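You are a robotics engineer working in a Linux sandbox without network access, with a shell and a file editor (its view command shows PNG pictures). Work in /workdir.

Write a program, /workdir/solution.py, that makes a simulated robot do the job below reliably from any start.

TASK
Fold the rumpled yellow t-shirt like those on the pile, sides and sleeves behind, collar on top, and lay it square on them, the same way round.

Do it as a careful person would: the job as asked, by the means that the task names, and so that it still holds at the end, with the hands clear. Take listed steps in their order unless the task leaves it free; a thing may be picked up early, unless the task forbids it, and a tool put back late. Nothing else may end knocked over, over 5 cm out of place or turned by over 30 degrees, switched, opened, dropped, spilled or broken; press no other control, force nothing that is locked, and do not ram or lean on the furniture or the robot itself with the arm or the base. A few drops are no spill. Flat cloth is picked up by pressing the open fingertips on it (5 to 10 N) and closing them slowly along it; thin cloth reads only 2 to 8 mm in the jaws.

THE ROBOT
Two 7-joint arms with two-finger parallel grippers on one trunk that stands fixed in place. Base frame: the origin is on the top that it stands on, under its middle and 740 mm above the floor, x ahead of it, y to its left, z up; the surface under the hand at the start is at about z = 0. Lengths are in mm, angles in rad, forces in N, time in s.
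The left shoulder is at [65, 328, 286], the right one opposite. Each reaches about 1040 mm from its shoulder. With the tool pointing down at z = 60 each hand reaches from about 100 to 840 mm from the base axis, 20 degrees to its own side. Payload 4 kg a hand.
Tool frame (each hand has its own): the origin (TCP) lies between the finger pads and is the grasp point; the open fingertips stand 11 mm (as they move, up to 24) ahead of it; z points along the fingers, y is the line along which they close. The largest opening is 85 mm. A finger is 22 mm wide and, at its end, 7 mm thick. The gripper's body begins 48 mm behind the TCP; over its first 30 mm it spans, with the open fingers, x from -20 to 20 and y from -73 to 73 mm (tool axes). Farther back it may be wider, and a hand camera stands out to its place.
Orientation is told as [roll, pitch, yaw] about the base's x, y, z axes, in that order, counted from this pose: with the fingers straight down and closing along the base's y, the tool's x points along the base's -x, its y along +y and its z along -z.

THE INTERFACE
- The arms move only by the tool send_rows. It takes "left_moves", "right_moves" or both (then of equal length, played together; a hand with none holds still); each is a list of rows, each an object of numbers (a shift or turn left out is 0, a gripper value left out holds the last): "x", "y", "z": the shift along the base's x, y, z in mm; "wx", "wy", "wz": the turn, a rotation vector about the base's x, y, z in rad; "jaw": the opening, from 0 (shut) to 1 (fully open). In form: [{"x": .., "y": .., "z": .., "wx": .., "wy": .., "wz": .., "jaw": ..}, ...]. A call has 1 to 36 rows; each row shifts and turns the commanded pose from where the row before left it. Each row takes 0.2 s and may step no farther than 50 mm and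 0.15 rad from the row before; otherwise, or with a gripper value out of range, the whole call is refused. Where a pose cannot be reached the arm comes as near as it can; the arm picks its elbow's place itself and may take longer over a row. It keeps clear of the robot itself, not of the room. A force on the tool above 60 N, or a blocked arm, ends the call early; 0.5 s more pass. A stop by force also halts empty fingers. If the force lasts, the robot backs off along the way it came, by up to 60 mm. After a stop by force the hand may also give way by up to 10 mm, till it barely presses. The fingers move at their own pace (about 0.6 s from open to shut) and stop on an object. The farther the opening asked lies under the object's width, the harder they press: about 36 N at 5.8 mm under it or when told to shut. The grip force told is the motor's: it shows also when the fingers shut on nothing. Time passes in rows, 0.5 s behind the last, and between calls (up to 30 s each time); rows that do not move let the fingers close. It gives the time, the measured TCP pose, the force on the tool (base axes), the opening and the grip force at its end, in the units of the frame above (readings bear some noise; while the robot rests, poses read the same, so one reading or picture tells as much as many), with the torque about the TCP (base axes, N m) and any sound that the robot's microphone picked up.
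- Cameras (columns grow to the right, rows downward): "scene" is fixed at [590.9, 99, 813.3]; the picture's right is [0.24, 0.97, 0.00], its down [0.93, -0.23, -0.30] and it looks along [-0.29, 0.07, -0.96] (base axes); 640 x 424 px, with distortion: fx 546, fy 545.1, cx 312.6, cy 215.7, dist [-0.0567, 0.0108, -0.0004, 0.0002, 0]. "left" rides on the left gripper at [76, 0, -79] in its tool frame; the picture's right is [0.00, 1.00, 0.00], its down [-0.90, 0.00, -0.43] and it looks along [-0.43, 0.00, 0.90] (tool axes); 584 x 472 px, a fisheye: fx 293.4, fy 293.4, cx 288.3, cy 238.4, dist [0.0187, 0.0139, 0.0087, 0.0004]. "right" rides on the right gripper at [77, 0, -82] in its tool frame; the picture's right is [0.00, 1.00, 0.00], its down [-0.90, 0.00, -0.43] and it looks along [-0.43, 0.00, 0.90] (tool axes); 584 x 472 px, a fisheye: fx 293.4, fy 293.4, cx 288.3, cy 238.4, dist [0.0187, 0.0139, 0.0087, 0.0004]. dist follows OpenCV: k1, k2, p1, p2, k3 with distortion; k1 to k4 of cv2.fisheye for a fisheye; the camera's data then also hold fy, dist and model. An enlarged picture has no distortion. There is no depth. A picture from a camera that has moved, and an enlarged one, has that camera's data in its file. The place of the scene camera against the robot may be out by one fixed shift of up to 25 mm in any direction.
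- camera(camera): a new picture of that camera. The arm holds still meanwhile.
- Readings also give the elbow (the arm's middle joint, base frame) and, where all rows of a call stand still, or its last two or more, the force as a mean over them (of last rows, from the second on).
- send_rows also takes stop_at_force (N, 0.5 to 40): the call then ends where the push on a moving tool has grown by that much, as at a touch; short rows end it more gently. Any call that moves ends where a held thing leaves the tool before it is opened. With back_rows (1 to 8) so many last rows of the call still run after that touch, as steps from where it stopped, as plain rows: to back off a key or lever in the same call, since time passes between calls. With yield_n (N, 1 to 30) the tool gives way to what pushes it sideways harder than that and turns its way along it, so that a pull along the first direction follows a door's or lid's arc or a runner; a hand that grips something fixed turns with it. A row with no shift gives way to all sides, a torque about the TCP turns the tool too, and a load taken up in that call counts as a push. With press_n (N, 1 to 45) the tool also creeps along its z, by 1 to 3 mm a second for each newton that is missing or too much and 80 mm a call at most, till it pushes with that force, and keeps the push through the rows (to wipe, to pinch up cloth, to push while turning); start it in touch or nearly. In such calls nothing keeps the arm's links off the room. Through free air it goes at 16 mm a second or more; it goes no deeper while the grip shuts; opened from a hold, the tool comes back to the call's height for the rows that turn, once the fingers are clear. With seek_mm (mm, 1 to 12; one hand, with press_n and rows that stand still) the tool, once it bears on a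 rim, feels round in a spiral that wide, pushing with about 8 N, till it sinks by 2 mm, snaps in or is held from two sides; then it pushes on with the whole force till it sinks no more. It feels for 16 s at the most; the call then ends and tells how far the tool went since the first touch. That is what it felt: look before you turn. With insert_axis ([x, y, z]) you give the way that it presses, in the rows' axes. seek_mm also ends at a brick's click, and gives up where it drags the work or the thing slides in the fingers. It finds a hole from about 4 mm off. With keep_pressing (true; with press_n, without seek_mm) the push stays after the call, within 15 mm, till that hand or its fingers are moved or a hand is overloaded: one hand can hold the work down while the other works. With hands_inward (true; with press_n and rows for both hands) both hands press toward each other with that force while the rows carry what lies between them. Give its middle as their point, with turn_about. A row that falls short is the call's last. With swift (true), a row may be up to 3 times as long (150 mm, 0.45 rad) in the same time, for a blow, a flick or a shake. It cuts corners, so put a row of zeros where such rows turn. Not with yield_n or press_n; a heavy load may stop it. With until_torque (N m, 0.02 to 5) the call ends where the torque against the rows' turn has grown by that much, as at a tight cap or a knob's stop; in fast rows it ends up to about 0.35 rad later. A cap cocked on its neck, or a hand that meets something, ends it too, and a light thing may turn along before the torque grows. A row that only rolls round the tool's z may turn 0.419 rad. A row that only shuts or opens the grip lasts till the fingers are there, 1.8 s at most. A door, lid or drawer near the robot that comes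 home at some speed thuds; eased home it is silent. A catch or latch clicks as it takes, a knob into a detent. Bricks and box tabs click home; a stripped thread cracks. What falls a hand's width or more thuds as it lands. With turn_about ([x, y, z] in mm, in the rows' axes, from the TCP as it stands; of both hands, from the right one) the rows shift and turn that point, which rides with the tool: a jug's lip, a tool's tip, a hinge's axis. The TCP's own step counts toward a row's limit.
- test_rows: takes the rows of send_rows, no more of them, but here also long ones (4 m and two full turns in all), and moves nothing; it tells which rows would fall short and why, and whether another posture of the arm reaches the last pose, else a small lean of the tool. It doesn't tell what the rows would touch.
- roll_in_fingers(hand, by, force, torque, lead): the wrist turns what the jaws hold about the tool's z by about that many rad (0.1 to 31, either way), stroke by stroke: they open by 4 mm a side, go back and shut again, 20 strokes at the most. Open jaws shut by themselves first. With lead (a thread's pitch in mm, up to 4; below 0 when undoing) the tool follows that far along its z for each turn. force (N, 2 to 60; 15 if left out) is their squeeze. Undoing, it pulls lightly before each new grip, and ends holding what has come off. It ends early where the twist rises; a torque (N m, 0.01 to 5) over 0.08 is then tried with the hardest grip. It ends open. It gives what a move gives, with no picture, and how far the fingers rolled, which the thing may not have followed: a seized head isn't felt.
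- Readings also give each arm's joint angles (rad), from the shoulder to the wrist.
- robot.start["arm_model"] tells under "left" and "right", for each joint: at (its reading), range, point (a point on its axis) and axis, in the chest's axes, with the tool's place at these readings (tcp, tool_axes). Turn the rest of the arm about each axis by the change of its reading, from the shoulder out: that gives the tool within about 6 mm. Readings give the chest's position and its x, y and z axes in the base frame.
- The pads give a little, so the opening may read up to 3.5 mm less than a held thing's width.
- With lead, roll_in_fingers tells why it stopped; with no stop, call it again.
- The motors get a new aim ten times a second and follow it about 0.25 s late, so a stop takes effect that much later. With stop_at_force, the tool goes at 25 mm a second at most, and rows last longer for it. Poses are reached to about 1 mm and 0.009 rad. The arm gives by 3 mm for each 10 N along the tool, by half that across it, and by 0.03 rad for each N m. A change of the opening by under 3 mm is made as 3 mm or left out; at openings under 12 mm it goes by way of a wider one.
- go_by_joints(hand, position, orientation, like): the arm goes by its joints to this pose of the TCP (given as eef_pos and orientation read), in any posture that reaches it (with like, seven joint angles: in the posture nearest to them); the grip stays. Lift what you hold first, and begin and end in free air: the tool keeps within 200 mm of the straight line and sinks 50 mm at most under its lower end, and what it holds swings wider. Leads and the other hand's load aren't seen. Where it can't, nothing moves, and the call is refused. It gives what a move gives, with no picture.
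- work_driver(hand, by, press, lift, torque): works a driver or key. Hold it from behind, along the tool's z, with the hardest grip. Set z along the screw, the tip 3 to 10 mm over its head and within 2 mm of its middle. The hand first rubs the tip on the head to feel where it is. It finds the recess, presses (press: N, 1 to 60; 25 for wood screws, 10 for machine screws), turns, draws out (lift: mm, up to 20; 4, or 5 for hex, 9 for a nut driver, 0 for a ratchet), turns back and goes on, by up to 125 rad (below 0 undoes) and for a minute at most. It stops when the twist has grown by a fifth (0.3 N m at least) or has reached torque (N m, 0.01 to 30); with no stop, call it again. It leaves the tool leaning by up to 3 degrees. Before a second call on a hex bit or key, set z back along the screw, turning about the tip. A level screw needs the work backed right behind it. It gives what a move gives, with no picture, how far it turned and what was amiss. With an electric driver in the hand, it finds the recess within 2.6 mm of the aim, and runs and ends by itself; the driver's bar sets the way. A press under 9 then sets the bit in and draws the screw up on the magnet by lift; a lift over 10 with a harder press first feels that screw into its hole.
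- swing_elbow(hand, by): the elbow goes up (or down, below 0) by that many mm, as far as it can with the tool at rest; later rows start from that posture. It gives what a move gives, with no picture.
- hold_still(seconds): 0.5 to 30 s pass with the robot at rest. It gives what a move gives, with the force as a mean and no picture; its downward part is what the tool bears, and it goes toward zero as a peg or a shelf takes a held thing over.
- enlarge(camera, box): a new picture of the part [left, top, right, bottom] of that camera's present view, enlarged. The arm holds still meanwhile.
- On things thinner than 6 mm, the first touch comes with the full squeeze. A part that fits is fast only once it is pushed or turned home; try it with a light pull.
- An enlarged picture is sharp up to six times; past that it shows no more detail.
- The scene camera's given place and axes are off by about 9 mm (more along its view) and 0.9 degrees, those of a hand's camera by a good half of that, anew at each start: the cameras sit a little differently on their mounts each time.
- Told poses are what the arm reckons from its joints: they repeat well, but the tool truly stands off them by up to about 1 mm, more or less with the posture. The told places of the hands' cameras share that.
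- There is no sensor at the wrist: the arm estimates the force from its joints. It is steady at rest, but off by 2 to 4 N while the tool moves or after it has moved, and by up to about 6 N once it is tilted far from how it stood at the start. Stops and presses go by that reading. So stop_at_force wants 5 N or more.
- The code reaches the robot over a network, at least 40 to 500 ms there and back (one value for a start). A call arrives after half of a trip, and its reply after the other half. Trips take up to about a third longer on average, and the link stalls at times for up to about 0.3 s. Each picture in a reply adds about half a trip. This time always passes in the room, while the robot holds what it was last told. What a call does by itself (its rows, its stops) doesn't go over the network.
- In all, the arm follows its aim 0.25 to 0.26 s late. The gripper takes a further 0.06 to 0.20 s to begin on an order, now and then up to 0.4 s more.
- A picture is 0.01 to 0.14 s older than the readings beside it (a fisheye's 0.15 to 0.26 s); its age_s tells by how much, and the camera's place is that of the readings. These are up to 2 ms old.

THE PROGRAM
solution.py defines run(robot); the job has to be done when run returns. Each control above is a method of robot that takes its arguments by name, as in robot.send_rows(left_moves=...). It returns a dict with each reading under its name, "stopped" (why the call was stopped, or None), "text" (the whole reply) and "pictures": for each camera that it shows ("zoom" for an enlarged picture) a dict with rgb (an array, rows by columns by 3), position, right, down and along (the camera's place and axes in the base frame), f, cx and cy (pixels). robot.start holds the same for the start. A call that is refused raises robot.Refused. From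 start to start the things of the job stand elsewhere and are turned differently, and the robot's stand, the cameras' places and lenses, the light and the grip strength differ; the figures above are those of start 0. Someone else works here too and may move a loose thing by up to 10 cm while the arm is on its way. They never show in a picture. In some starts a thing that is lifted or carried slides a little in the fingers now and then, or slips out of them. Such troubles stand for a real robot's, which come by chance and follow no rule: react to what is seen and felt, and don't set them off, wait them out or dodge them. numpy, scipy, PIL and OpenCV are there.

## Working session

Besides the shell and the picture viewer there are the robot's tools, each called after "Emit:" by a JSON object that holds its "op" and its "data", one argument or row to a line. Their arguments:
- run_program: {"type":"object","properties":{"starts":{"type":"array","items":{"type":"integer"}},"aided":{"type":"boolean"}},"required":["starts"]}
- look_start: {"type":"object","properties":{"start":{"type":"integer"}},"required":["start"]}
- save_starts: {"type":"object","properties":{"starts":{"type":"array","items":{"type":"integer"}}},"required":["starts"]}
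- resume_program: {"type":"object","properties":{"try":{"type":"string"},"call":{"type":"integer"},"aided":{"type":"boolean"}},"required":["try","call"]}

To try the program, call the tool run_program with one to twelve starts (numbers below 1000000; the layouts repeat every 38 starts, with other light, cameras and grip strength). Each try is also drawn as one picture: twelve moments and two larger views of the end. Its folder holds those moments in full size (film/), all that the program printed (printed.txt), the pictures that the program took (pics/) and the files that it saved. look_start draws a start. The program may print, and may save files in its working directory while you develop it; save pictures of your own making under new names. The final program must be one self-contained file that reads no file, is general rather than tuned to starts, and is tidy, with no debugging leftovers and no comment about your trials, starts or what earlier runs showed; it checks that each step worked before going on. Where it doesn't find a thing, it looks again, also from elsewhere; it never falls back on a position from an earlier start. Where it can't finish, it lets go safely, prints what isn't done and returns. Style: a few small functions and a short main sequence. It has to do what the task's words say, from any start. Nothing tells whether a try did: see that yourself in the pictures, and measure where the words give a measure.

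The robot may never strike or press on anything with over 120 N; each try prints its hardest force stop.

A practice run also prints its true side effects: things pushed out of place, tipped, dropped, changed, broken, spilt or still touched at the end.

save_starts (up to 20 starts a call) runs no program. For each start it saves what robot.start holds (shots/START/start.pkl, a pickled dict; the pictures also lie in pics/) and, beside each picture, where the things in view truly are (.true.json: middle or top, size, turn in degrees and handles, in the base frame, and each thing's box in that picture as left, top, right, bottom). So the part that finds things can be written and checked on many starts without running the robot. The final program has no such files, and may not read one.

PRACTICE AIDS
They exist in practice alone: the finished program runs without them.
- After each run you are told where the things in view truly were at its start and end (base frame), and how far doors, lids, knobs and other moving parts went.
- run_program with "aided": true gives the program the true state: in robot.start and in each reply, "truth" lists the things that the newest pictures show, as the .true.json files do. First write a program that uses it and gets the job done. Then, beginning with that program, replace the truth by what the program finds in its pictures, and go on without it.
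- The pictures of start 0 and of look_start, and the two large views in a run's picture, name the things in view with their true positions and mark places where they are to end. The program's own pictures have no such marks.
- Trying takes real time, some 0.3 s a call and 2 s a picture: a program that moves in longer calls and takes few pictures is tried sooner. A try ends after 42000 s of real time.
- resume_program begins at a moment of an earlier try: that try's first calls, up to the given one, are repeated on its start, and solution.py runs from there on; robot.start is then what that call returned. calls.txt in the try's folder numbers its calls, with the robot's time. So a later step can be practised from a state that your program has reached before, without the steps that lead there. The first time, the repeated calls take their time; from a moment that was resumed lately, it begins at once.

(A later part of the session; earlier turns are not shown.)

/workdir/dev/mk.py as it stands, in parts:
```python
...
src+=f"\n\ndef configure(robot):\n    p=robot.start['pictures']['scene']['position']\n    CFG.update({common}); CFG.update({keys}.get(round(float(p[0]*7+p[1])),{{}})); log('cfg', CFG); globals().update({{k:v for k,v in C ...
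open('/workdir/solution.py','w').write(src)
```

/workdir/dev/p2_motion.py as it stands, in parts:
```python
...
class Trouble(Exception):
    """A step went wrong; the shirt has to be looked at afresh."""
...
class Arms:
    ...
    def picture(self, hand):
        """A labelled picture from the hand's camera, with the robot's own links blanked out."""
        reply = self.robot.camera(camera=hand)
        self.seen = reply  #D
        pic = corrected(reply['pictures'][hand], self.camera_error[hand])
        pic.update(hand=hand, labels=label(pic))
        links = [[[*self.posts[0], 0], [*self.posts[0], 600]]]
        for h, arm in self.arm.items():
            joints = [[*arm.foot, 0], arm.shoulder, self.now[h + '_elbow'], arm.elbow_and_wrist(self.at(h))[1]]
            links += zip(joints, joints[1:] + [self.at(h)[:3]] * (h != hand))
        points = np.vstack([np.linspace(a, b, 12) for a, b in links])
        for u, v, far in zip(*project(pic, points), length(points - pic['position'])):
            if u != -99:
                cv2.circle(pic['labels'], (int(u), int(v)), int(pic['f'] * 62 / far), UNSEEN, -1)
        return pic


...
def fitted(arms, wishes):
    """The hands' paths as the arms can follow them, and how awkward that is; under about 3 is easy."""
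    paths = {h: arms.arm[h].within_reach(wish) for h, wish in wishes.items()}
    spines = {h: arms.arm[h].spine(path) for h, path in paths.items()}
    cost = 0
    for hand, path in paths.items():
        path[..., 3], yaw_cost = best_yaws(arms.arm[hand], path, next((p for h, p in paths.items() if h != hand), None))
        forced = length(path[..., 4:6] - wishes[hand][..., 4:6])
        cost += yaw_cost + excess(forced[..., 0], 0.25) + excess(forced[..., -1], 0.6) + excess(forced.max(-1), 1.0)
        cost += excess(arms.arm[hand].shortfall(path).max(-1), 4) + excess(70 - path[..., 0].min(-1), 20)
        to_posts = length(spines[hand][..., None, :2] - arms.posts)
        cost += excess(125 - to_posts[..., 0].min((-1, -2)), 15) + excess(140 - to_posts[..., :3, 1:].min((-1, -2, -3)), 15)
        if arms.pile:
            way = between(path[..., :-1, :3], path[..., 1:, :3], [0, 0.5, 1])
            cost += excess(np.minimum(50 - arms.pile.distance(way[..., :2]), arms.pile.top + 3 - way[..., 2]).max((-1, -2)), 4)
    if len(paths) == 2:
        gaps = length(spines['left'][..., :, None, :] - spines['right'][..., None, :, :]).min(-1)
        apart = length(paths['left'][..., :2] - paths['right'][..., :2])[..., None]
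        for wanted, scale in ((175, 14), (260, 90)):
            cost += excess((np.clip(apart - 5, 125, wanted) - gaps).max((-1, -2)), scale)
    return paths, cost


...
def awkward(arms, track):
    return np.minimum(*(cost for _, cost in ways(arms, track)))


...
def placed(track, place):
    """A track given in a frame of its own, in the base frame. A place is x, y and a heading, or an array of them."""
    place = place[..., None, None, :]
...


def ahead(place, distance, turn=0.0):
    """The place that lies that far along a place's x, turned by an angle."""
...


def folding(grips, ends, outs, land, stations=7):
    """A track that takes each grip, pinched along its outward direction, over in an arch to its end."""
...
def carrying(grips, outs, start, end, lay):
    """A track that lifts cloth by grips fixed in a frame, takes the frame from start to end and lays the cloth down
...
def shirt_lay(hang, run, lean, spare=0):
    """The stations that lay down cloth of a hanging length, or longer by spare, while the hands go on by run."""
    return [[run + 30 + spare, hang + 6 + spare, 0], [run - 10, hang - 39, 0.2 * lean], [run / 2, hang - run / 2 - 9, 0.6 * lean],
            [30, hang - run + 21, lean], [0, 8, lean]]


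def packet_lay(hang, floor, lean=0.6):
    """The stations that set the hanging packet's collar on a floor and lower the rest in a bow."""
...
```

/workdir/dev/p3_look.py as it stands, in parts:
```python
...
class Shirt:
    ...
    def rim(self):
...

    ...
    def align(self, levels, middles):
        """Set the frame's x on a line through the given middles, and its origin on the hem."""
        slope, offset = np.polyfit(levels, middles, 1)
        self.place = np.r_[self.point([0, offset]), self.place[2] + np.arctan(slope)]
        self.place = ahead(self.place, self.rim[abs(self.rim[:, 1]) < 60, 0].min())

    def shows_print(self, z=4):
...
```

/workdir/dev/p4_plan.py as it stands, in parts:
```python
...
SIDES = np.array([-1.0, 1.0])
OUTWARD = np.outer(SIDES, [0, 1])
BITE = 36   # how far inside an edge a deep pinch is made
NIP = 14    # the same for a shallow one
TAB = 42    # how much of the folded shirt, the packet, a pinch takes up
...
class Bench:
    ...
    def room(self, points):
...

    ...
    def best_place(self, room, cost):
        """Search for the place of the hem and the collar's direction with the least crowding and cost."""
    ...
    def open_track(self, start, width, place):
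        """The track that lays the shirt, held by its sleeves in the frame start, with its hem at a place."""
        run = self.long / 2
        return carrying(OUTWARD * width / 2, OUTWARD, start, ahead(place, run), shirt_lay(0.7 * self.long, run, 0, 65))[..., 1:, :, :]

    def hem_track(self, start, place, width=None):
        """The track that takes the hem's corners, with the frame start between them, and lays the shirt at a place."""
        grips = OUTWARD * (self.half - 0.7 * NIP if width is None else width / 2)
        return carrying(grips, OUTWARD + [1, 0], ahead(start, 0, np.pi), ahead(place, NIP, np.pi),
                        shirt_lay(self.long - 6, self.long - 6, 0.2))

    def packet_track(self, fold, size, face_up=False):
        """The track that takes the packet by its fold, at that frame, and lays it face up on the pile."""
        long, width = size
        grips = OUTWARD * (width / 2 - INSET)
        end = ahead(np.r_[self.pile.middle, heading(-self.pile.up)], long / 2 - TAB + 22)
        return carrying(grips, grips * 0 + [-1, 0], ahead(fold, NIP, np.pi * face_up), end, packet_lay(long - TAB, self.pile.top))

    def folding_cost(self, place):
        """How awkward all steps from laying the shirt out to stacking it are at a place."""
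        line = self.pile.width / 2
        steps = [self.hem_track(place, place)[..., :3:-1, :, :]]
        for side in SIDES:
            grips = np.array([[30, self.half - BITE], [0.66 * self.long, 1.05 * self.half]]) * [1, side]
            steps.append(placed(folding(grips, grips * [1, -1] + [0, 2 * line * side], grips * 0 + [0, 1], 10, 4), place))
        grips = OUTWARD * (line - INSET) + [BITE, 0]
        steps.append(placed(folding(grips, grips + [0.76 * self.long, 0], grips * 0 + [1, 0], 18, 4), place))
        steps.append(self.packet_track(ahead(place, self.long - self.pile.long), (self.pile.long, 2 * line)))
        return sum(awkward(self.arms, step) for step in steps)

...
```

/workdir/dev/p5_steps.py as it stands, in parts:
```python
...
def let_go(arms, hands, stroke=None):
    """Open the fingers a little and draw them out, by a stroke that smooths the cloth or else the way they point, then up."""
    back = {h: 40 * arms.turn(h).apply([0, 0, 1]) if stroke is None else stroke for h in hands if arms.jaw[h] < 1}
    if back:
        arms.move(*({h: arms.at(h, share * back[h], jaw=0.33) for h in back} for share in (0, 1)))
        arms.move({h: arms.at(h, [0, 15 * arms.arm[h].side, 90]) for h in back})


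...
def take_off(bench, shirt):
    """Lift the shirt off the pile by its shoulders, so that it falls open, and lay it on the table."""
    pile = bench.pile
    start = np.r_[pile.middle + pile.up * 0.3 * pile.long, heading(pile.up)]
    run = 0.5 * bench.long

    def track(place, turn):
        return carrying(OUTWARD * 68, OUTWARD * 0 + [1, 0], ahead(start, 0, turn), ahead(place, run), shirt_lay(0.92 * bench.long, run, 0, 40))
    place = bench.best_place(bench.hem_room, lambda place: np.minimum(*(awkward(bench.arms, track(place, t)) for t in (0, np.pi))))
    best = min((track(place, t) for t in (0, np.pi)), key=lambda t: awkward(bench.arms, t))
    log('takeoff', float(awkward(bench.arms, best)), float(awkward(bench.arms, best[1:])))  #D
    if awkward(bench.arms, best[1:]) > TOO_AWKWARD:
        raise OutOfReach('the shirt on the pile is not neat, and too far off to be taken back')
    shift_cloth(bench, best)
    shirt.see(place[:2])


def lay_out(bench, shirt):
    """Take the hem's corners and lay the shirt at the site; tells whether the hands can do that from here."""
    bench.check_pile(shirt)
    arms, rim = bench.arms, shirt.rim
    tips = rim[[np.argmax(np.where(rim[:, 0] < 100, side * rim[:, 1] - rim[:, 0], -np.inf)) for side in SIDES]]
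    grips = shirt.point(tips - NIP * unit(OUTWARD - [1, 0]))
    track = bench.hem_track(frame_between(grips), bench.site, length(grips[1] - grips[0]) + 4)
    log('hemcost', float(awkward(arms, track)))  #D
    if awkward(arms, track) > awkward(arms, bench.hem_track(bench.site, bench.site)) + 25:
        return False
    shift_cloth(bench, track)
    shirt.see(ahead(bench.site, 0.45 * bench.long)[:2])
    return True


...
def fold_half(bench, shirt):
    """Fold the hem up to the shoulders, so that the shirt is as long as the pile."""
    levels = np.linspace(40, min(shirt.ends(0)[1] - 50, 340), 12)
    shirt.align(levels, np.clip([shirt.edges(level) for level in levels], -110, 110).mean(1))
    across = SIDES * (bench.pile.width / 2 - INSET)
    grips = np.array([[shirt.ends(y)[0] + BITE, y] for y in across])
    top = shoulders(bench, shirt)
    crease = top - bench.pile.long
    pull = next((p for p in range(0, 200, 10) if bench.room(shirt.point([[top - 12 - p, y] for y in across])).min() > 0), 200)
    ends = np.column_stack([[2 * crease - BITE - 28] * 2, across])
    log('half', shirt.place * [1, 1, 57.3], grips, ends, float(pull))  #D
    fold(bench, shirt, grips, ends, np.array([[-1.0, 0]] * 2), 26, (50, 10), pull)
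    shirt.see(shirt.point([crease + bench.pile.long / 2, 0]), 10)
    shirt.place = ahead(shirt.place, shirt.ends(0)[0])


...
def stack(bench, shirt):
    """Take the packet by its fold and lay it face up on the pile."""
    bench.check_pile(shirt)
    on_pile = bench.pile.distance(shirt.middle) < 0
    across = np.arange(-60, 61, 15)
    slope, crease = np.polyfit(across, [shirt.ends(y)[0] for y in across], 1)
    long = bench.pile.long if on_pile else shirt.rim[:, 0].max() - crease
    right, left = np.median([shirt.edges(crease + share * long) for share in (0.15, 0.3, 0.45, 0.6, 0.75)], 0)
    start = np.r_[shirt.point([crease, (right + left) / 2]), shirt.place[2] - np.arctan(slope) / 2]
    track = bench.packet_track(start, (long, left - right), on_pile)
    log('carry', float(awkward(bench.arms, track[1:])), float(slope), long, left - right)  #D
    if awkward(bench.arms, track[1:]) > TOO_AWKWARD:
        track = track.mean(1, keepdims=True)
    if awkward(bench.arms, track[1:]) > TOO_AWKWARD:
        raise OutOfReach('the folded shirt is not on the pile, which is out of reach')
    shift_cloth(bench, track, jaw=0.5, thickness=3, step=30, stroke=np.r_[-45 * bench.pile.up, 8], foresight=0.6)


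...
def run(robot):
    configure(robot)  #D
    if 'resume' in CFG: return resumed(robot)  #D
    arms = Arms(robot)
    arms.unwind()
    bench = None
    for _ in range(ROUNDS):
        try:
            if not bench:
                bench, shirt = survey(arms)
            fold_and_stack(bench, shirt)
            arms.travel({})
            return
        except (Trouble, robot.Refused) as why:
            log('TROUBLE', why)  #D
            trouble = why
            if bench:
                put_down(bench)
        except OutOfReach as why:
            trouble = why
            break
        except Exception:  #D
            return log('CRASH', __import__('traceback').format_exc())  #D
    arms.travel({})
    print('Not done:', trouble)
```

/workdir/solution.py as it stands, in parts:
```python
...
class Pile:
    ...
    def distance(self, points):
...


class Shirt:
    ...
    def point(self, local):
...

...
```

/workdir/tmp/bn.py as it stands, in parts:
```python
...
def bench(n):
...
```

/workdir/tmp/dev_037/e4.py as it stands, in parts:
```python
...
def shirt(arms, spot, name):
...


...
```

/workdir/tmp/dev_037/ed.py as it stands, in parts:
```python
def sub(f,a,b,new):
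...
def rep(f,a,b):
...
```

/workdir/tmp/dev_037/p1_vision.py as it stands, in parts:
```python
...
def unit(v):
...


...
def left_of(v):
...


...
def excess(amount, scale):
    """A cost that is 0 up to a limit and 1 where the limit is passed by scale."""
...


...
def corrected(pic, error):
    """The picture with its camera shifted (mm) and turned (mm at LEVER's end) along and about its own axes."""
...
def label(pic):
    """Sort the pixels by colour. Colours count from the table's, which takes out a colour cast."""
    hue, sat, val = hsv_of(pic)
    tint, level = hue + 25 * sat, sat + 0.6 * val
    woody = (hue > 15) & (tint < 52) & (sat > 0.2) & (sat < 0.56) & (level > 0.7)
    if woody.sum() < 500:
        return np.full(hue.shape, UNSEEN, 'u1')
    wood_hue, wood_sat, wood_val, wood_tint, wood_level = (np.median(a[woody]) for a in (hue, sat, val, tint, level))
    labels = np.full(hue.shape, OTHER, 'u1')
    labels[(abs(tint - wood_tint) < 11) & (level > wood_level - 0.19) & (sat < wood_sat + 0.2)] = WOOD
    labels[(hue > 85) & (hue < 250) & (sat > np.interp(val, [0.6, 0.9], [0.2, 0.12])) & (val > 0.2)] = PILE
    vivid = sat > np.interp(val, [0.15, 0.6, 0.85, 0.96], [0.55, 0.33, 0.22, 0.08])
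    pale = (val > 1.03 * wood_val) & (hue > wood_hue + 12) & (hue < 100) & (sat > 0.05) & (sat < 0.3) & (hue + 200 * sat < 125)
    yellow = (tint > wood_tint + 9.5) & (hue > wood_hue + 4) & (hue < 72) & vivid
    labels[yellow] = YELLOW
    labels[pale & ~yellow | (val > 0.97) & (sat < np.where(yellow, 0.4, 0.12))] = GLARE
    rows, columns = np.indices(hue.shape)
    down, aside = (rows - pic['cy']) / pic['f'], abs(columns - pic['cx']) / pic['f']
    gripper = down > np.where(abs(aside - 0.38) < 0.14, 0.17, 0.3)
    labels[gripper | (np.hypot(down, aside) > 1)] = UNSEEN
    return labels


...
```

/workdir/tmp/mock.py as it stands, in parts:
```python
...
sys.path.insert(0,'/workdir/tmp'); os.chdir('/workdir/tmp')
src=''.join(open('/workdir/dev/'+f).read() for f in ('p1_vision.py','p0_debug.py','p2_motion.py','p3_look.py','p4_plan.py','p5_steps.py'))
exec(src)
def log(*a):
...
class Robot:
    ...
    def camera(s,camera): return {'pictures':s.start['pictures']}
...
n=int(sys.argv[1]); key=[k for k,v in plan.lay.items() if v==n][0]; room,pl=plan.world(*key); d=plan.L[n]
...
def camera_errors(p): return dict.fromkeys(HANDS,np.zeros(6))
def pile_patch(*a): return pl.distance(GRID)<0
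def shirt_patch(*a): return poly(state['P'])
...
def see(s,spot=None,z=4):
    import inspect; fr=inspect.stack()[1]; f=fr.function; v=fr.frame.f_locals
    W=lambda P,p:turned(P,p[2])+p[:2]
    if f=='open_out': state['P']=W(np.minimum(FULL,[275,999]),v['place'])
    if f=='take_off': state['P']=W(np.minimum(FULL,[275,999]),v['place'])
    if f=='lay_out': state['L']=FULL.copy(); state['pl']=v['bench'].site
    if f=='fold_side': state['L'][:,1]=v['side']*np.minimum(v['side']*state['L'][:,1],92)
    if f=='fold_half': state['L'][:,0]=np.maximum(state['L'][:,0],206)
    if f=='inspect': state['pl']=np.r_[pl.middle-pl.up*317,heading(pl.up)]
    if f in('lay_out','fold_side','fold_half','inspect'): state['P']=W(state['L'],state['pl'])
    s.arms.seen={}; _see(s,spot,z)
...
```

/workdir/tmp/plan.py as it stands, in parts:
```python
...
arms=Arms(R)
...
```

View /workdir/tmp/v.png

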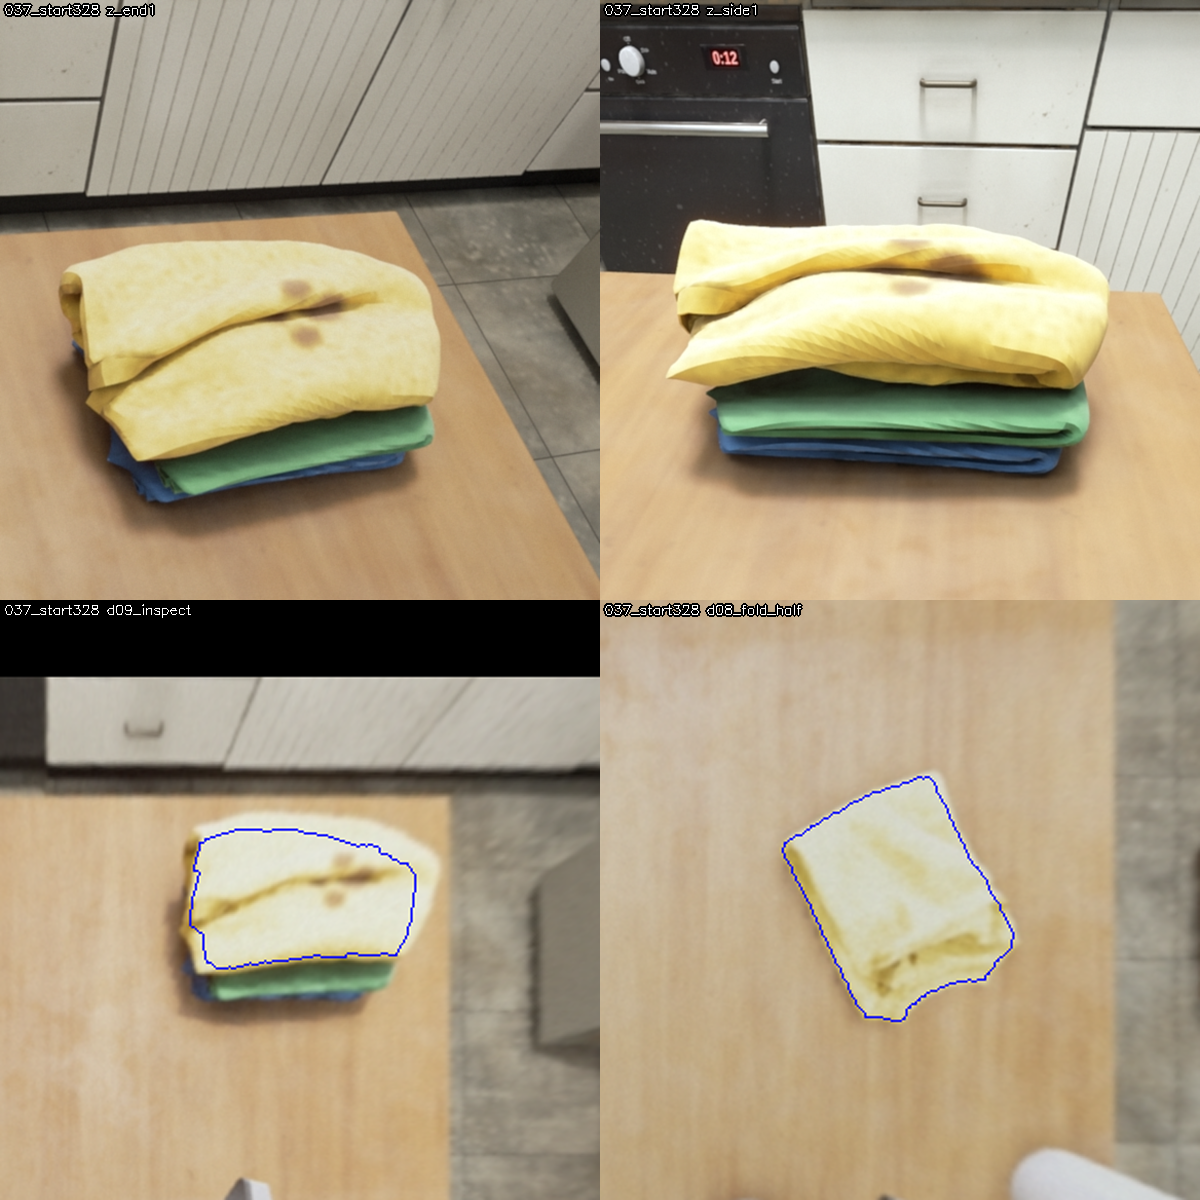

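```bash
cd /workdir/dev; python3 - <<'E'
from ed import *
rep('p3_look.py','''        self.place = ahead(self.place, self.rim[abs(self.rim[:, 1]) < 60, 0].min())
''','''        middle = self.rim[abs(self.rim[:, 1]) < 60, 0]
        if not len(middle):
            raise Trouble('the shirt no longer lies where it did')
        self.place = ahead(self.place, middle.min())
''')
rep('p5_steps.py',"    print('Not done:', trouble)","    print(f'Not done: the shirt does not lie neatly folded on the pile ({trouble}).')")
rep('p5_steps.py',"'the shirt on the pile is not neat, and too far off to be taken back'","'it lies there too far off to be taken back'")
rep('p5_steps.py',"'the folded shirt is not on the pile, which is out of reach'","'it is folded, but the pile is out of reach'")
E
cat > final.py <<'E'
import re
src=''.join(open('/workdir/dev/'+f).read() for f in ('p1_vision.py','p2_motion.py','p3_look.py','p4_plan.py','p5_steps.py'))
src=''.join(l for l in src.splitlines(True) if not l.rstrip().endswith('#D'))
src=src.replace("""        reply = self.robot.camera(camera=hand)
        pic = corrected(reply['pictures'][hand],""","""        pic = corrected(self.robot.camera(camera=hand)['pictures'][hand],""")
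src=re.sub(r'\n\n\n(    \S)',r'\n\n\1',src); src=re.sub(r'\n{4,}','\n\n\n',src)
assert not re.search(r'CFG|\blog\(\'|truth|\bshow\(',src)
open('/workdir/solution.py','w').write(src); compile(src,'s','exec'); print(src.count('\n'),'lines, longest',max(map(len,src.splitlines())))
E
python3 final.py; python3 -m pyflakes ../solution.py 2>&1 | head; awk 'length>125{print FILENAME": "FNR": "length}' ../solution.py; cd ../tmp; for n in 1 24; do python3 mock.py $n | cut -c1-110; done; UP=1 python3 mock.py 5 | cut -c1-110
```

```text
1176 lines, longest 143
python3.13: No module named pyflakes
../solution.py: 122: 127
../solution.py: 410: 127
../solution.py: 469: 130
../solution.py: 642: 126
../solution.py: 721: 134
../solution.py: 734: 130
../solution.py: 792: 126
../solution.py: 911: 143
../solution.py: 912: 131
../solution.py: 1055: 126
cfg {}
place [226.22, 27.0, -18.01] room 0.0 total 7.05
hem 0 [0.0, 0.0, 0.0] [0.0, 0.0] 557.99
hem 0 [0.0, 0.0, 0.0] [0.0, 0.0] 557.99
tips [[530.1, -149.63], [460.01, 5.63]] [[0.41, -0.91], [-0.44, 0.9]] right left
place [308.49, 78.61, -88.35] room 0.0 total 3.4
way 0 None 239.42
hem 1.0 [308.1, 78.96, -88.51] [-158.58, 159.16] 278.16
hemcost 1.21
track lay_out 1.21 left: [457.92, 70.51, 5.0, 2.38, 0.0, -0.0, 0.0] -> [285.68, 164.64, 8.0, 3.61, 0.09, 0.01,
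hem 1.01 [224.56, 26.24, -18.0] [-158.06, 158.25] 428.47
neck [427.86, -0.56]
flat [224.73, 26.32, -18.07] [-158.23, 158.12] [-0.0, 415.66] 428.41
side -1.0 [[28.74, -125.21], [322.23, -163.8]] [[28.74, -57.79], [322.23, -25.2]]
track fold 0.14 left: [213.22, -101.62, 5.0, 2.83, 0.0, 0.0, 0.0] -> [234.12, -37.53, 10.0, 2.83, -0.12, -0.38
edges [[-93.0, 158.0], [-93.0, 158.0], [-92.0, 158.0], [-92.0, 159.0], [-91.0, 205.0], [-92.0, 197.0], [-91.0,
side 1.0 [[28.52, 124.96], [322.32, 164.27]] [[28.52, 58.04], [322.32, 24.73]]
track fold 0.06 left: [290.48, 136.34, 5.0, 2.83, 0.0, 0.0, 0.0] -> [269.71, 72.73, 10.0, 2.83, 0.12, 0.38, 0.
edges [[-93.0, 92.0], [-93.0, 92.0], [-92.0, 92.0], [-92.0, 92.0], [-91.0, 92.0], [-92.0, 93.0], [-91.0, 92.0]
half [224.63, 25.99, -17.98] [[36.1, -58.5], [36.43, 58.5]] [[348.36, -58.5], [348.36, 58.5]] 0.0
track fold 1.64 right: [240.92, -40.79, 5.0, 1.35, -0.0, 0.0, 0.0] -> [537.93, -137.16, 26.0, 1.35, -0.38, 0.1
packet [420.76, -37.64, -17.98] [-0.06, -92.99] [222.02, 92.75] [[-92.0, -92.0, -92.0, -92.0, -92.0, -92.0, -9
packet [420.72, -37.78, -17.93] [-0.14, -92.85] [221.96, 92.79] [[-0.0, 220.0], [0.0, 209.0], [1.0, 218.0]]
carry 3.86 0.0 221.75 183.87
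track stack 3.88 right: [416.37, -97.24, 7.87, 1.26, 0.11, 0.34, 0.0] -> [630.87, 272.06, 66.0, 1.57, -0.03, 0
end [-92.0, 92.0] [-110.0, 111.23] loose 0.0 fill 0.96
TROUBLE the pile has been moved from under the shirt
place [453.69, -18.26, -8.6] room 0.01 total 200.97
takeoff 200.95 5.44
track take_off 200.95 right: [473.4, 262.0, 5.0, 1.57, 0.01, 0.02, 0.0] -> [654.24, -117.37, 8.0, 1.42, 0.0, 0
hem 0.99 [451.23, -19.09, -9.0] [-157.55, 158.74] 278.4
hemcost 0.33
track lay_out 0.33 left: [485.03, 125.42, 5.0, 3.78, 0.0, 0.0, 0.0] -> [285.54, 164.19, 8.0, 3.61, 0.09, 0.01,
hem 1.01 [224.56, 26.24, -18.0] [-158.06, 158.25] 428.47
neck [427.86, -0.56]
flat [224.73, 26.32, -18.07] [-158.23, 158.12] [-0.0, 415.66] 428.41
side -1.0 [[28.74, -125.21], [322.23, -163.8]] [[28.74, -57.79], [322.23, -25.2]]
track fold 0.14 left: [213.22, -101.62, 5.0, 2.83, 0.0, 0.0, 0.0] -> [234.12, -37.53, 10.0, 2.83, -0.12, -0.38
edges [[-93.0, 158.0], [-93.0, 158.0], [-92.0, 158.0], [-92.0, 159.0], [-91.0, 205.0], [-92.0, 197.0], [-91.0,
side 1.0 [[28.52, 124.96], [322.32, 164.27]] [[28.52, 58.04], [322.32, 24.73]]
track fold 0.06 left: [290.48, 136.34, 5.0, 2.83, 0.0, 0.0, 0.0] -> [269.71, 72.73, 10.0, 2.83, 0.12, 0.38, 0.
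edges [[-93.0, 92.0], [-93.0, 92.0], [-92.0, 92.0], [-92.0, 92.0], [-91.0, 92.0], [-92.0, 93.0], [-91.0, 92.0]
half [224.63, 25.99, -17.98] [[36.1, -58.5], [36.43, 58.5]] [[348.36, -58.5], [348.36, 58.5]] 0.0
track fold 1.64 right: [240.92, -40.79, 5.0, 1.35, -0.0, 0.0, 0.0] -> [537.93, -137.16, 26.0, 1.35, -0.38, 0.1
packet [420.76, -37.64, -17.98] [-0.06, -92.99] [222.02, 92.75] [[-92.0, -92.0, -92.0, -92.0, -92.0, -92.0, -9
packet [420.72, -37.78, -17.93] [-0.14, -92.85] [221.96, 92.79] [[-0.0, 220.0], [0.0, 209.0], [1.0, 218.0]]
carry 3.86 0.0 221.75 183.87
track stack 3.88 right: [416.37, -97.24, 7.87, 1.26, 0.11, 0.34, 0.0] -> [630.87, 272.06, 66.0, 1.57, -0.03, 0
end [-92.0, 92.0] [-110.0, 111.23] loose 0.0 fill 0.96
TROUBLE the pile has been moved from under the shirt
place [453.69, -18.26, -8.6] room 0.01 total 200.97
takeoff 200.95 5.44
track take_off 200.95 right: [473.4, 262.0, 5.0, 1.57, 0.01, 0.02, 0.0] -> [654.24, -117.37, 8.0, 1.42, 0.0, 0
hem 0.99 [451.23, -19.09, -9.0] [-157.55, 158.74] 278.4
hemcost 0.33
track lay_out 0.33 left: [485.03, 125.42, 5.0, 3.78, 0.0, 0.0, 0.0] -> [285.54, 164.19, 8.0, 3.61, 0.09, 0.01,
hem 1.01 [224.56, 26.24, -18.0] [-158.06, 158.25] 428.47
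neck [427.86, -0.56]
flat [224.73, 26.32, -18.07] [-158.23, 158.12] [-0.0, 415.66] 428.41
side -1.0 [[28.74, -125.21], [322.23, -163.8]] [[28.74, -57.79], [322.23, -25.2]]
track fold 0.14 left: [213.22, -101.62, 5.0, 2.83, 0.0, 0.0, 0.0] -> [234.12, -37.53, 10.0, 2.83, -0.12, -0.38
edges [[-93.0, 158.0], [-93.0, 158.0], [-92.0, 158.0], [-92.0, 159.0], [-91.0, 205.0], [-92.0, 197.0], [-91.0,
side 1.0 [[28.52, 124.96], [322.32, 164.27]] [[28.52, 58.04], [322.32, 24.73]]
track fold 0.06 left: [290.48, 136.34, 5.0, 2.83, 0.0, 0.0, 0.0] -> [269.71, 72.73, 10.0, 2.83, 0.12, 0.38, 0.
edges [[-93.0, 92.0], [-93.0, 92.0], [-92.0, 92.0], [-92.0, 92.0], [-91.0, 92.0], [-92.0, 93.0], [-91.0, 92.0]
half [224.63, 25.99, -17.98] [[36.1, -58.5], [36.43, 58.5]] [[348.36, -58.5], [348.36, 58.5]] 0.0
track fold 1.64 right: [240.92, -40.79, 5.0, 1.35, -0.0, 0.0, 0.0] -> [537.93, -137.16, 26.0, 1.35, -0.38, 0.1
packet [420.76, -37.64, -17.98] [-0.06, -92.99] [222.02, 92.75] [[-92.0, -92.0, -92.0, -92.0, -92.0, -92.0, -9
packet [420.72, -37.78, -17.93] [-0.14, -92.85] [221.96, 92.79] [[-0.0, 220.0], [0.0, 209.0], [1.0, 218.0]]
carry 3.86 0.0 221.75 183.87
track stack 3.88 right: [416.37, -97.24, 7.87, 1.26, 0.11, 0.34, 0.0] -> [630.87, 272.06, 66.0, 1.57, -0.03, 0
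end [-92.0, 92.0] [-110.0, 111.23] loose 0.0 fill 0.96
TROUBLE the pile has been moved from under the shirt
Not done: the shirt does not lie neatly folded on the pile (the pile has been moved from under the shirt).
rows 11986
cfg {}
place [629.26, -3.29, -140.98] room 0.01 total 118.18
hem 0 [0.0, 0.0, 0.0] [0.0, 0.0] 667.68
hem 0 [0.0, 0.0, 0.0] [0.0, 0.0] 667.68
tips [[531.92, -221.61], [644.12, -88.59]] [[-0.64, -0.77], [0.64, 0.77]] right left
place [432.69, -17.3, -184.1] room 0.0 total 0.6
way 0 None 240.71
hem 0.99 [432.84, -18.71, 175.51] [-157.62, 159.4] 278.38
hemcost 0.61
track lay_out 0.61 right: [409.82, -166.72, 5.0, 3.86, 0.0, 0.0, 0.0] -> [712.71, -128.47, 8.0, 4.61, -0.06, -
hem 1.0 [628.37, -4.56, -141.01] [-158.39, 158.54] 427.8
neck [427.08, 0.65]
flat [628.1, -4.57, -140.95] [-158.34, 158.47] [0.11, 414.25] 427.51
side -1.0 [[28.34, -125.2], [322.2, -162.38]] [[28.34, -57.8], [322.2, -26.62]]
track fold 0.01 left: [527.19, 74.78, 5.0, 3.82, 0.0, 0.0, 0.0] -> [569.67, 22.45, 10.0, 3.82, -0.23, 0.3, 0.0
edges [[-93.0, 159.0], [-93.0, 159.0], [-93.0, 158.0], [-93.0, 158.0], [-93.0, 205.0], [-93.0, 195.0], [-92.0,
side 1.0 [[29.44, 125.8], [324.1, 161.88]] [[29.44, 57.2], [324.1, 27.12]]
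track fold 0.53 left: [685.16, -120.29, 5.0, 3.82, 0.14, -0.1, 0.0] -> [641.92, -67.03, 10.0, 3.82, 0.25, -0.3
edges [[-93.0, 92.0], [-93.0, 92.0], [-93.0, 92.0], [-93.0, 91.0], [-93.0, 92.0], [-93.0, 92.0], [-92.0, 92.0]
half [628.28, -3.47, -140.94] [[36.19, -58.5], [36.46, 58.5]] [[348.51, -58.5], [348.51, 58.5]] 0.0
track fold 1.13 left: [563.31, 19.13, 5.0, -0.87, 0.0, 0.0, 0.0] -> [320.84, -177.73, 26.0, -0.87, 0.31, 0.25,
packet [467.95, -133.65, -140.94] [-0.38, -92.88] [221.74, 93.09] [[-92.0, -92.0, -93.0, -93.0, -93.0, -93.0, 
packet [468.17, -132.74, -140.5] [-0.17, -92.89] [222.03, 93.35] [[-0.0, 219.0], [1.0, 209.0], [1.0, 218.0]]
carry 116.17 0.01 221.38 185.03
track stack 1.95 right: [456.83, -142.01, 8.35, 2.25, 0.26, -0.33, 0.0] -> [960.0, -280.69, 66.0, 3.14, 0.7, 0
end [-92.0, 92.0] [-112.0, 109.26] loose 0.0 fill 0.97
TROUBLE the pile has been moved from under the shirt
place [442.02, -139.26, 76.63] room 0.0 total 247.23
takeoff 247.23 68.91
Not done: the shirt does not lie neatly folded on the pile (it lies there too far off to be taken back).
rows 4109
cfg {}
place [246.06, 216.38, -43.33] room 6.65 total 16.19
hem 0 [0.0, 0.0, 0.0] [0.0, 0.0] 345.25
hem 0 [0.0, 0.0, 0.0] [0.0, 0.0] 345.25
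tips [[257.77, -5.46], [299.84, 161.59]] [[-0.27, -0.96], [0.28, 0.96]] right left
place [298.29, 147.37, -78.96] room 2.47 total 7.59
way 0 None 395.71
hem 1.0 [297.24, 147.48, -79.51] [-158.0, 158.65] 278.1
hemcost 5.49
track lay_out 5.49 left: [444.78, 164.3, 5.0, 2.55, 0.0, -0.0, 0.0] -> [358.33, 315.0, 8.0, 3.17, 0.12, -0.14,
hem 1.0 [244.62, 215.48, -43.5] [-158.39, 158.66] 326.69
tips [[341.07, -103.79], [576.62, 126.37]] [[-0.65, -0.76], [0.8, 0.6]] right left
place [298.29, 147.37, -78.96] room 2.47 total 7.59
way 0 True 395.71
hem 1.0 [297.24, 147.48, -79.51] [-158.0, 158.65] 278.1
hemcost 5.49
track lay_out 5.49 left: [444.78, 164.3, 5.0, 2.55, 0.0, -0.0, 0.0] -> [358.33, 315.0, 8.0, 3.17, 0.12, -0.14,
hem 1.0 [244.62, 215.48, -43.5] [-158.39, 158.66] 326.69
flat [244.65, 215.5, -43.36] [-157.84, 157.81] [0.43, 321.97] 327.16
side -1.0 [[29.06, -125.02], [292.63, -167.56]] [[29.06, -57.98], [292.63, -21.31]]
track fold 0.01 left: [179.95, 104.65, 5.0, 2.38, -0.01, 0.01, 0.0] -> [225.97, 153.39, 10.0, 2.38, -0.27, -0.
edges [[-93.0, 158.0], [-92.0, 158.0], [-93.0, 158.0], [-92.0, 158.0], [-92.0, 205.0], [160.0, 194.0], [0.0, 0
side 1.0 [[28.23, 125.55], [305.08, 165.45]] [[28.23, 57.45], [305.08, 23.55]]
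track fold 0.01 left: [351.63, 287.19, 5.0, 2.38, 0.0, 0.0, 0.0] -> [304.87, 237.68, 10.0, 2.38, 0.22, 0.31, 0
edges [[-93.0, 91.0], [-92.0, 92.0], [-93.0, 91.0], [-92.0, 92.0], [-92.0, 93.0], [0.0, 0.0], [0.0, 0.0]] [0.4
half [244.47, 215.31, -43.36] [[36.23, -58.5], [36.67, 58.5]] [[370.05, -58.5], [370.05, 58.5]] 110.0
track fold 1.07 right: [230.65, 147.9, 5.0, 7.1, -0.0, 0.0, 0.0] -> [393.39, -5.76, 26.0, 7.1, -0.29, 0.27, 0.
packet [394.18, 73.95, -43.36] [-0.33, -92.18] [118.31, 93.19] [[-92.0, -92.0, -92.0, -91.0, -92.0, -91.0, 6.0
packet [391.18, 75.96, -40.09] [-1.06, -96.49] [126.71, 91.55] [[-0.0, 114.0], [4.0, 120.0], [8.0, 126.0]]
TROUBLE the shirt did not fold to the size of the pile
hem 0 [391.18, 75.96, -40.09] [-96.23, 87.45] 126.71
hem 0 [391.18, 75.96, -40.09] [-96.23, 87.45] 126.71
tips [[369.46, 8.07], [506.49, 59.19]] [[-1.0, -0.0], [1.0, 0.03]] right left
TROUBLE the hands hold too little of the shirt between them
hem 0 [391.18, 75.96, -40.09] [-96.23, 87.45] 126.71
hem 0 [391.18, 75.96, -40.09] [-96.23, 87.45] 126.71
tips [[369.46, 8.07], [506.49, 59.19]] [[-1.0, -0.0], [1.0, 0.03]] right left
TROUBLE the hands hold too little of the shirt between them
hem 0 [391.18, 75.96, -40.09] [-96.23, 87.45] 126.71
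hem 0 [391.18, 75.96, -40.09] [-96.23, 87.45] 126.71
tips [[369.46, 8.07], [458.06, 102.49]] [[-1.0, -0.0], [-0.01, 1.0]] right left
TROUBLE the hands hold too little of the shirt between them
hem 0 [391.18, 75.96, -40.09] [-96.23, 87.45] 126.71
hem 0 [391.18, 75.96, -40.09] [-96.23, 87.45] 126.71
tips [[369.46, 8.07], [506.49, 59.19]] [[-1.0, -0.0], [1.0, 0.03]] right left
TROUBLE the hands hold too little of the shirt between them
hem 0 [391.18, 75.96, -40.09] [-96.23, 87.45] 126.71
hem 0 [391.18, 75.96, -40.09] [-96.23, 87.45] 126.71
tips [[369.46, 8.07], [458.06, 102.49]] [[-1.0, -0.0], [-0.01, 1.0]] right left
TROUBLE the hands hold too little of the shirt between them
hem 0 [391.18, 75.96, -40.09] [-96.23, 87.45] 126.71
hem 0 [391.18, 75.96, -40.09] [-96.23, 87.45] 126.71
tips [[369.46, 8.07], [506.49, 59.19]] [[-1.0, -0.0], [1.0, 0.03]] right left
TROUBLE the hands hold too little of the shirt between them
hem 0 [391.18, 75.96, -40.09] [-96.23, 87.45] 126.71
hem 0 [391.18, 75.96, -40.09] [-96.23, 87.45] 126.71
tips [[369.46, 8.07], [458.06, 102.49]] [[-1.0, -0.0], [-0.01, 1.0]] right left
TROUBLE the hands hold too little of the shirt between them
hem 0 [391.18, 75.96, -40.09] [-96.23, 87.45] 126.71
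hem 0 [391.18, 75.96, -40.09] [-96.23, 87.45] 126.71
tips [[369.46, 8.07], [506.49, 59.19]] [[-1.0, -0.0], [1.0, 0.03]] right left
TROUBLE the hands hold too little of the shirt between them
hem 0 [391.18, 75.96, -40.09] [-96.23, 87.45] 126.71
hem 0 [391.18, 75.96, -40.09] [-96.23, 87.45] 126.71
tips [[369.46, 8.07], [458.06, 102.49]] [[-1.0, -0.0], [-0.01, 1.0]] right left
TROUBLE the hands hold too little of the shirt between them
hem 0 [391.18, 75.96, -40.09] [-96.23, 87.45] 126.71
hem 0 [391.18, 75.96, -40.09] [-96.23, 87.45] 126.71
tips [[369.46, 8.07], [506.49, 59.19]] [[-1.0, -0.0], [1.0, 0.03]] right left
TROUBLE the hands hold too little of the shirt between them
hem 0 [391.18, 75.96, -40.09] [-96.23, 87.45] 126.71
hem 0 [391.18, 75.96, -40.09] [-96.23, 87.45] 126.71
tips [[369.46, 8.07], [458.06, 102.49]] [[-1.0, -0.0], [-0.01, 1.0]] right left
TROUBLE the hands hold too little of the shirt between them
hem 0 [391.18, 75.96, -40.09] [-96.23, 87.45] 126.71
hem 0 [391.18, 75.96, -40.09] [-96.23, 87.45] 126.71
tips [[369.46, 8.07], [506.49, 59.19]] [[-1.0, -0.0], [1.0, 0.03]] right left
TROUBLE the hands hold too little of the shirt between them
TROUBLE the shirt does not come to lie flat
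hem 0 [391.18, 75.96, -40.09] [-96.23, 87.45] 126.71
hem 0 [391.18, 75.96, -40.09] [-96.23, 87.45] 126.71
tips [[369.46, 8.07], [506.49, 59.19]] [[-1.0, -0.0], [1.0, 0.03]] right left
TROUBLE the hands hold too little of the shirt between them
hem 0 [391.18, 75.96, -40.09] [-96.23, 87.45] 126.71
hem 0 [391.18, 75.96, -40.09] [-96.23, 87.45] 126.71
tips [[369.46, 8.07], [506.49, 59.19]] [[-1.0, -0.0], [1.0, 0.03]] right left
TROUBLE the hands hold too little of the shirt between them
hem 0 [391.18, 75.96, -40.09] [-96.23, 87.45] 126.71
hem 0 [391.18, 75.96, -40.09] [-96.23, 87.45] 126.71
tips [[369.46, 8.07], [458.06, 102.49]] [[-1.0, -0.0], [-0.01, 1.0]] right left
TROUBLE the hands hold too little of the shirt between them
hem 0 [391.18, 75.96, -40.09] [-96.23, 87.45] 126.71
hem 0 [391.18, 75.96, -40.09] [-96.23, 87.45] 126.71
tips [[369.46, 8.07], [506.49, 59.19]] [[-1.0, -0.0], [1.0, 0.03]] right left
TROUBLE the hands hold too little of the shirt between them
hem 0 [391.18, 75.96, -40.09] [-96.23, 87.45] 126.71
hem 0 [391.18, 75.96, -40.09] [-96.23, 87.45] 126.71
tips [[369.46, 8.07], [458.06, 102.49]] [[-1.0, -0.0], [-0.01, 1.0]] right left
TROUBLE the hands hold too little of the shirt between them
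hem 0 [391.18, 75.96, -40.09] [-96.23, 87.45] 126.71
hem 0 [391.18, 75.96, -40.09] [-96.23, 87.45] 126.71
tips [[369.46, 8.07], [506.49, 59.19]] [[-1.0, -0.0], [1.0, 0.03]] right left
TROUBLE the hands hold too little of the shirt between them
hem 0 [391.18, 75.96, -40.09] [-96.23, 87.45] 126.71
hem 0 [391.18, 75.96, -40.09] [-96.23, 87.45] 126.71
tips [[369.46, 8.07], [458.06, 102.49]] [[-1.0, -0.0], [-0.01, 1.0]] right left
TROUBLE the hands hold too little of the shirt between them
hem 0 [391.18, 75.96, -40.09] [-96.23, 87.45] 126.71
hem 0 [391.18, 75.96, -40.09] [-96.23, 87.45] 126.71
tips [[369.46, 8.07], [506.49, 59.19]] [[-1.0, -0.0], [1.0, 0.03]] right left
TROUBLE the hands hold too little of the shirt between them
hem 0 [391.18, 75.96, -40.09] [-96.23, 87.45] 126.71
hem 0 [391.18, 75.96, -40.09] [-96.23, 87.45] 126.71
tips [[369.46, 8.07], [458.06, 102.49]] [[-1.0, -0.0], [-0.01, 1.0]] right left
TROUBLE the hands hold too little of the shirt between them
hem 0 [391.18, 75.96, -40.09] [-96.23, 87.45] 126.71
hem 0 [391.18, 75.96, -40.09] [-96.23, 87.45] 126.71
tips [[369.46, 8.07], [506.49, 59.19]] [[-1.0, -0.0], [1.0, 0.03]] right left
TROUBLE the hands hold too little of the shirt between them
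hem 0 [391.18, 75.96, -40.09] [-96.23, 87.45] 126.71
hem 0 [391.18, 75.96, -40.09] [-96.23, 87.45] 126.71
tips [[369.46, 8.07], [458.06, 102.49]] [[-1.0, -0.0], [-0.01, 1.0]] right left
TROUBLE the hands hold too little of the shirt between them
hem 0 [391.18, 75.96, -40.09] [-96.23, 87.45] 126.71
hem 0 [391.18, 75.96, -40.09] [-96.23, 87.45] 126.71
tips [[369.46, 8.07], [506.49, 59.19]] [[-1.0, -0.0], [1.0, 0.03]] right left
TROUBLE the hands hold too little of the shirt between them
TROUBLE the shirt does not come to lie flat
Not done: the shirt does not lie neatly folded on the pile (the shirt does not come to lie flat).
rows 16704
```

```bash
cd /workdir/tmp; sed -i 's/def pile_patch(\*a): return pl.distance(GRID)<0/def pile_patch(p,z,t): return (pl.distance(GRID)<0)\&t/' mock.py; sed -i "s/    if f=='fold_half': state\['L'\]\[:,0\]=np.maximum(state\['L'\]\[:,0\],206)/    if f=='fold_half': state['L'][:,0]=np.maximum(state['L'][:,0],206); state['pl']=ahead(state['pl'],-v['pull'])/" mock.py
cd ../dev; python3 - <<'E'
from ed import *
rep('p1_vision.py',"    pale = (val > 1.03 * wood_val) & (hue > wood_hue + 12) & (hue < 100) & (sat > 0.05) & (sat < 0.3) & (hue + 200 * sat < 125)\n",
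"    pale = (val > 1.03 * wood_val) & (sat > 0.05) & (sat < 0.3)\n    pale &= (hue > wood_hue + 12) & (hue < np.minimum(100, 125 - 200 * sat))\n")
rep('p2_motion.py',"""            cost += excess(np.minimum(50 - arms.pile.distance(way[..., :2]), arms.pile.top + 3 - way[..., 2]).max((-1, -2)), 4)
""","""            in_pile = np.minimum(50 - arms.pile.distance(way[..., :2]), arms.pile.top + 3 - way[..., 2])
            cost += excess(in_pile.max((-1, -2)), 4)
""")
rep('p2_motion.py',"""[run - 10, hang - 39, 0.2 * lean], [run / 2, hang - run / 2 - 9, 0.6 * lean],
            [30,""","""[run - 10, hang - 39, 0.2 * lean],
            [run / 2, hang - run / 2 - 9, 0.6 * lean], [30,""")
f='p4_plan.py'
rep(f,"""        return carrying(OUTWARD * width / 2, OUTWARD, start, ahead(place, run), shirt_lay(0.7 * self.long, run, 0, 65))[..., 1:, :, :]
""","""        lay = shirt_lay(0.7 * self.long, run, 0, 65)
        return carrying(OUTWARD * width / 2, OUTWARD, start, ahead(place, run), lay)[..., 1:, :, :]
""")
rep(f,"""        return carrying(grips, grips * 0 + [-1, 0], ahead(fold, NIP, np.pi * face_up), end, packet_lay(long - TAB, self.pile.top))
""","""        return carrying(grips, -ONWARD, ahead(fold, NIP, np.pi * face_up), end, packet_lay(long - TAB, self.pile.top))
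""")
rep(f,"OUTWARD = np.outer(SIDES, [0, 1])\n","OUTWARD, ONWARD = np.outer(SIDES, [0, 1]), np.array([[1.0, 0], [1, 0]])\n")
rep(f,"grips * 0 + [1, 0], 18","ONWARD, 18")
rep(f,"""            steps.append(placed(folding(grips, grips * [1, -1] + [0, 2 * line * side], grips * 0 + [0, 1], 10, 4), place))
""","""            ends = grips * [1, -1] + [0, 2 * line * side]
            steps.append(placed(folding(grips, ends, left_of(ONWARD), 10, 4), place))
""")
rep(f,"OUTWARD + [1, 0]","OUTWARD + ONWARD")
f='p5_steps.py'
rep(f,'"""Open the fingers a little and draw them out, by a stroke that smooths the cloth or else the way they point, then up."""','"""Open the fingers a little, draw them out backward or by a stroke that smooths the cloth, and lift them."""')
sub(f,"    def track(place, turn):","    log('takeoff'",'''    def tracks(place):
        lay = shirt_lay(0.92 * bench.long, run, 0, 40)
        return [carrying(OUTWARD * 68, ONWARD, ahead(start, 0, turn), ahead(place, run), lay) for turn in (0, np.pi)]
    place = bench.best_place(bench.hem_room, lambda place: np.minimum(*(awkward(bench.arms, t) for t in tracks(place))))
    best = min(tracks(place), key=lambda track: awkward(bench.arms, track))
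''')
rep(f,"np.array([[-1.0, 0]] * 2)","-ONWARD")
rep(f,"unit(OUTWARD - [1, 0])","unit(OUTWARD - ONWARD)")
rep(f,"""    pull = next((p for p in range(0, 200, 10) if bench.room(shirt.point([[top - 12 - p, y] for y in across])).min() > 0), 200)
""","""    pull = 0
    while pull < 200 and bench.room(shirt.point([[top - 12 - pull, y] for y in across])).min() <= 0:
        pull += 10
""")
rep(f,'"""Fold the hem up to the shoulders, so that the shirt is as long as the pile."""','"""Fold the hem up to the shoulders, so that the shirt is as long as the pile; what hangs off the table is pulled up."""')
E
python3 final.py;  awk 'length>125{print FILENAME": "FNR": "length}' ../solution.py; cd ../tmp; for n in 1 5; do python3 mock.py $n | tail -4| cut -c1-110; done
```

```text
1183 lines, longest 126
../solution.py: 644: 126
carry 3.86 0.0 221.75 183.87
track stack 3.88 right: [416.37, -97.24, 7.87, 1.26, 0.11, 0.34, 0.0] -> [630.87, 272.06, 66.0, 1.57, -0.03, 0
end [-92.0, 92.0] [-110.0, 111.23] loose 0.0 fill 0.96
rows 4718
carry 3.4 0.01 222.42 184.15
track stack 3.4 right: [285.01, 96.82, 5.96, 6.9, 0.08, 0.09, 0.0] -> [563.43, 244.44, 66.0, 6.87, -0.29, 0.57
end [-90.51, 93.34] [-110.31, 111.19] loose 0.0 fill 0.96
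rows 3108
```

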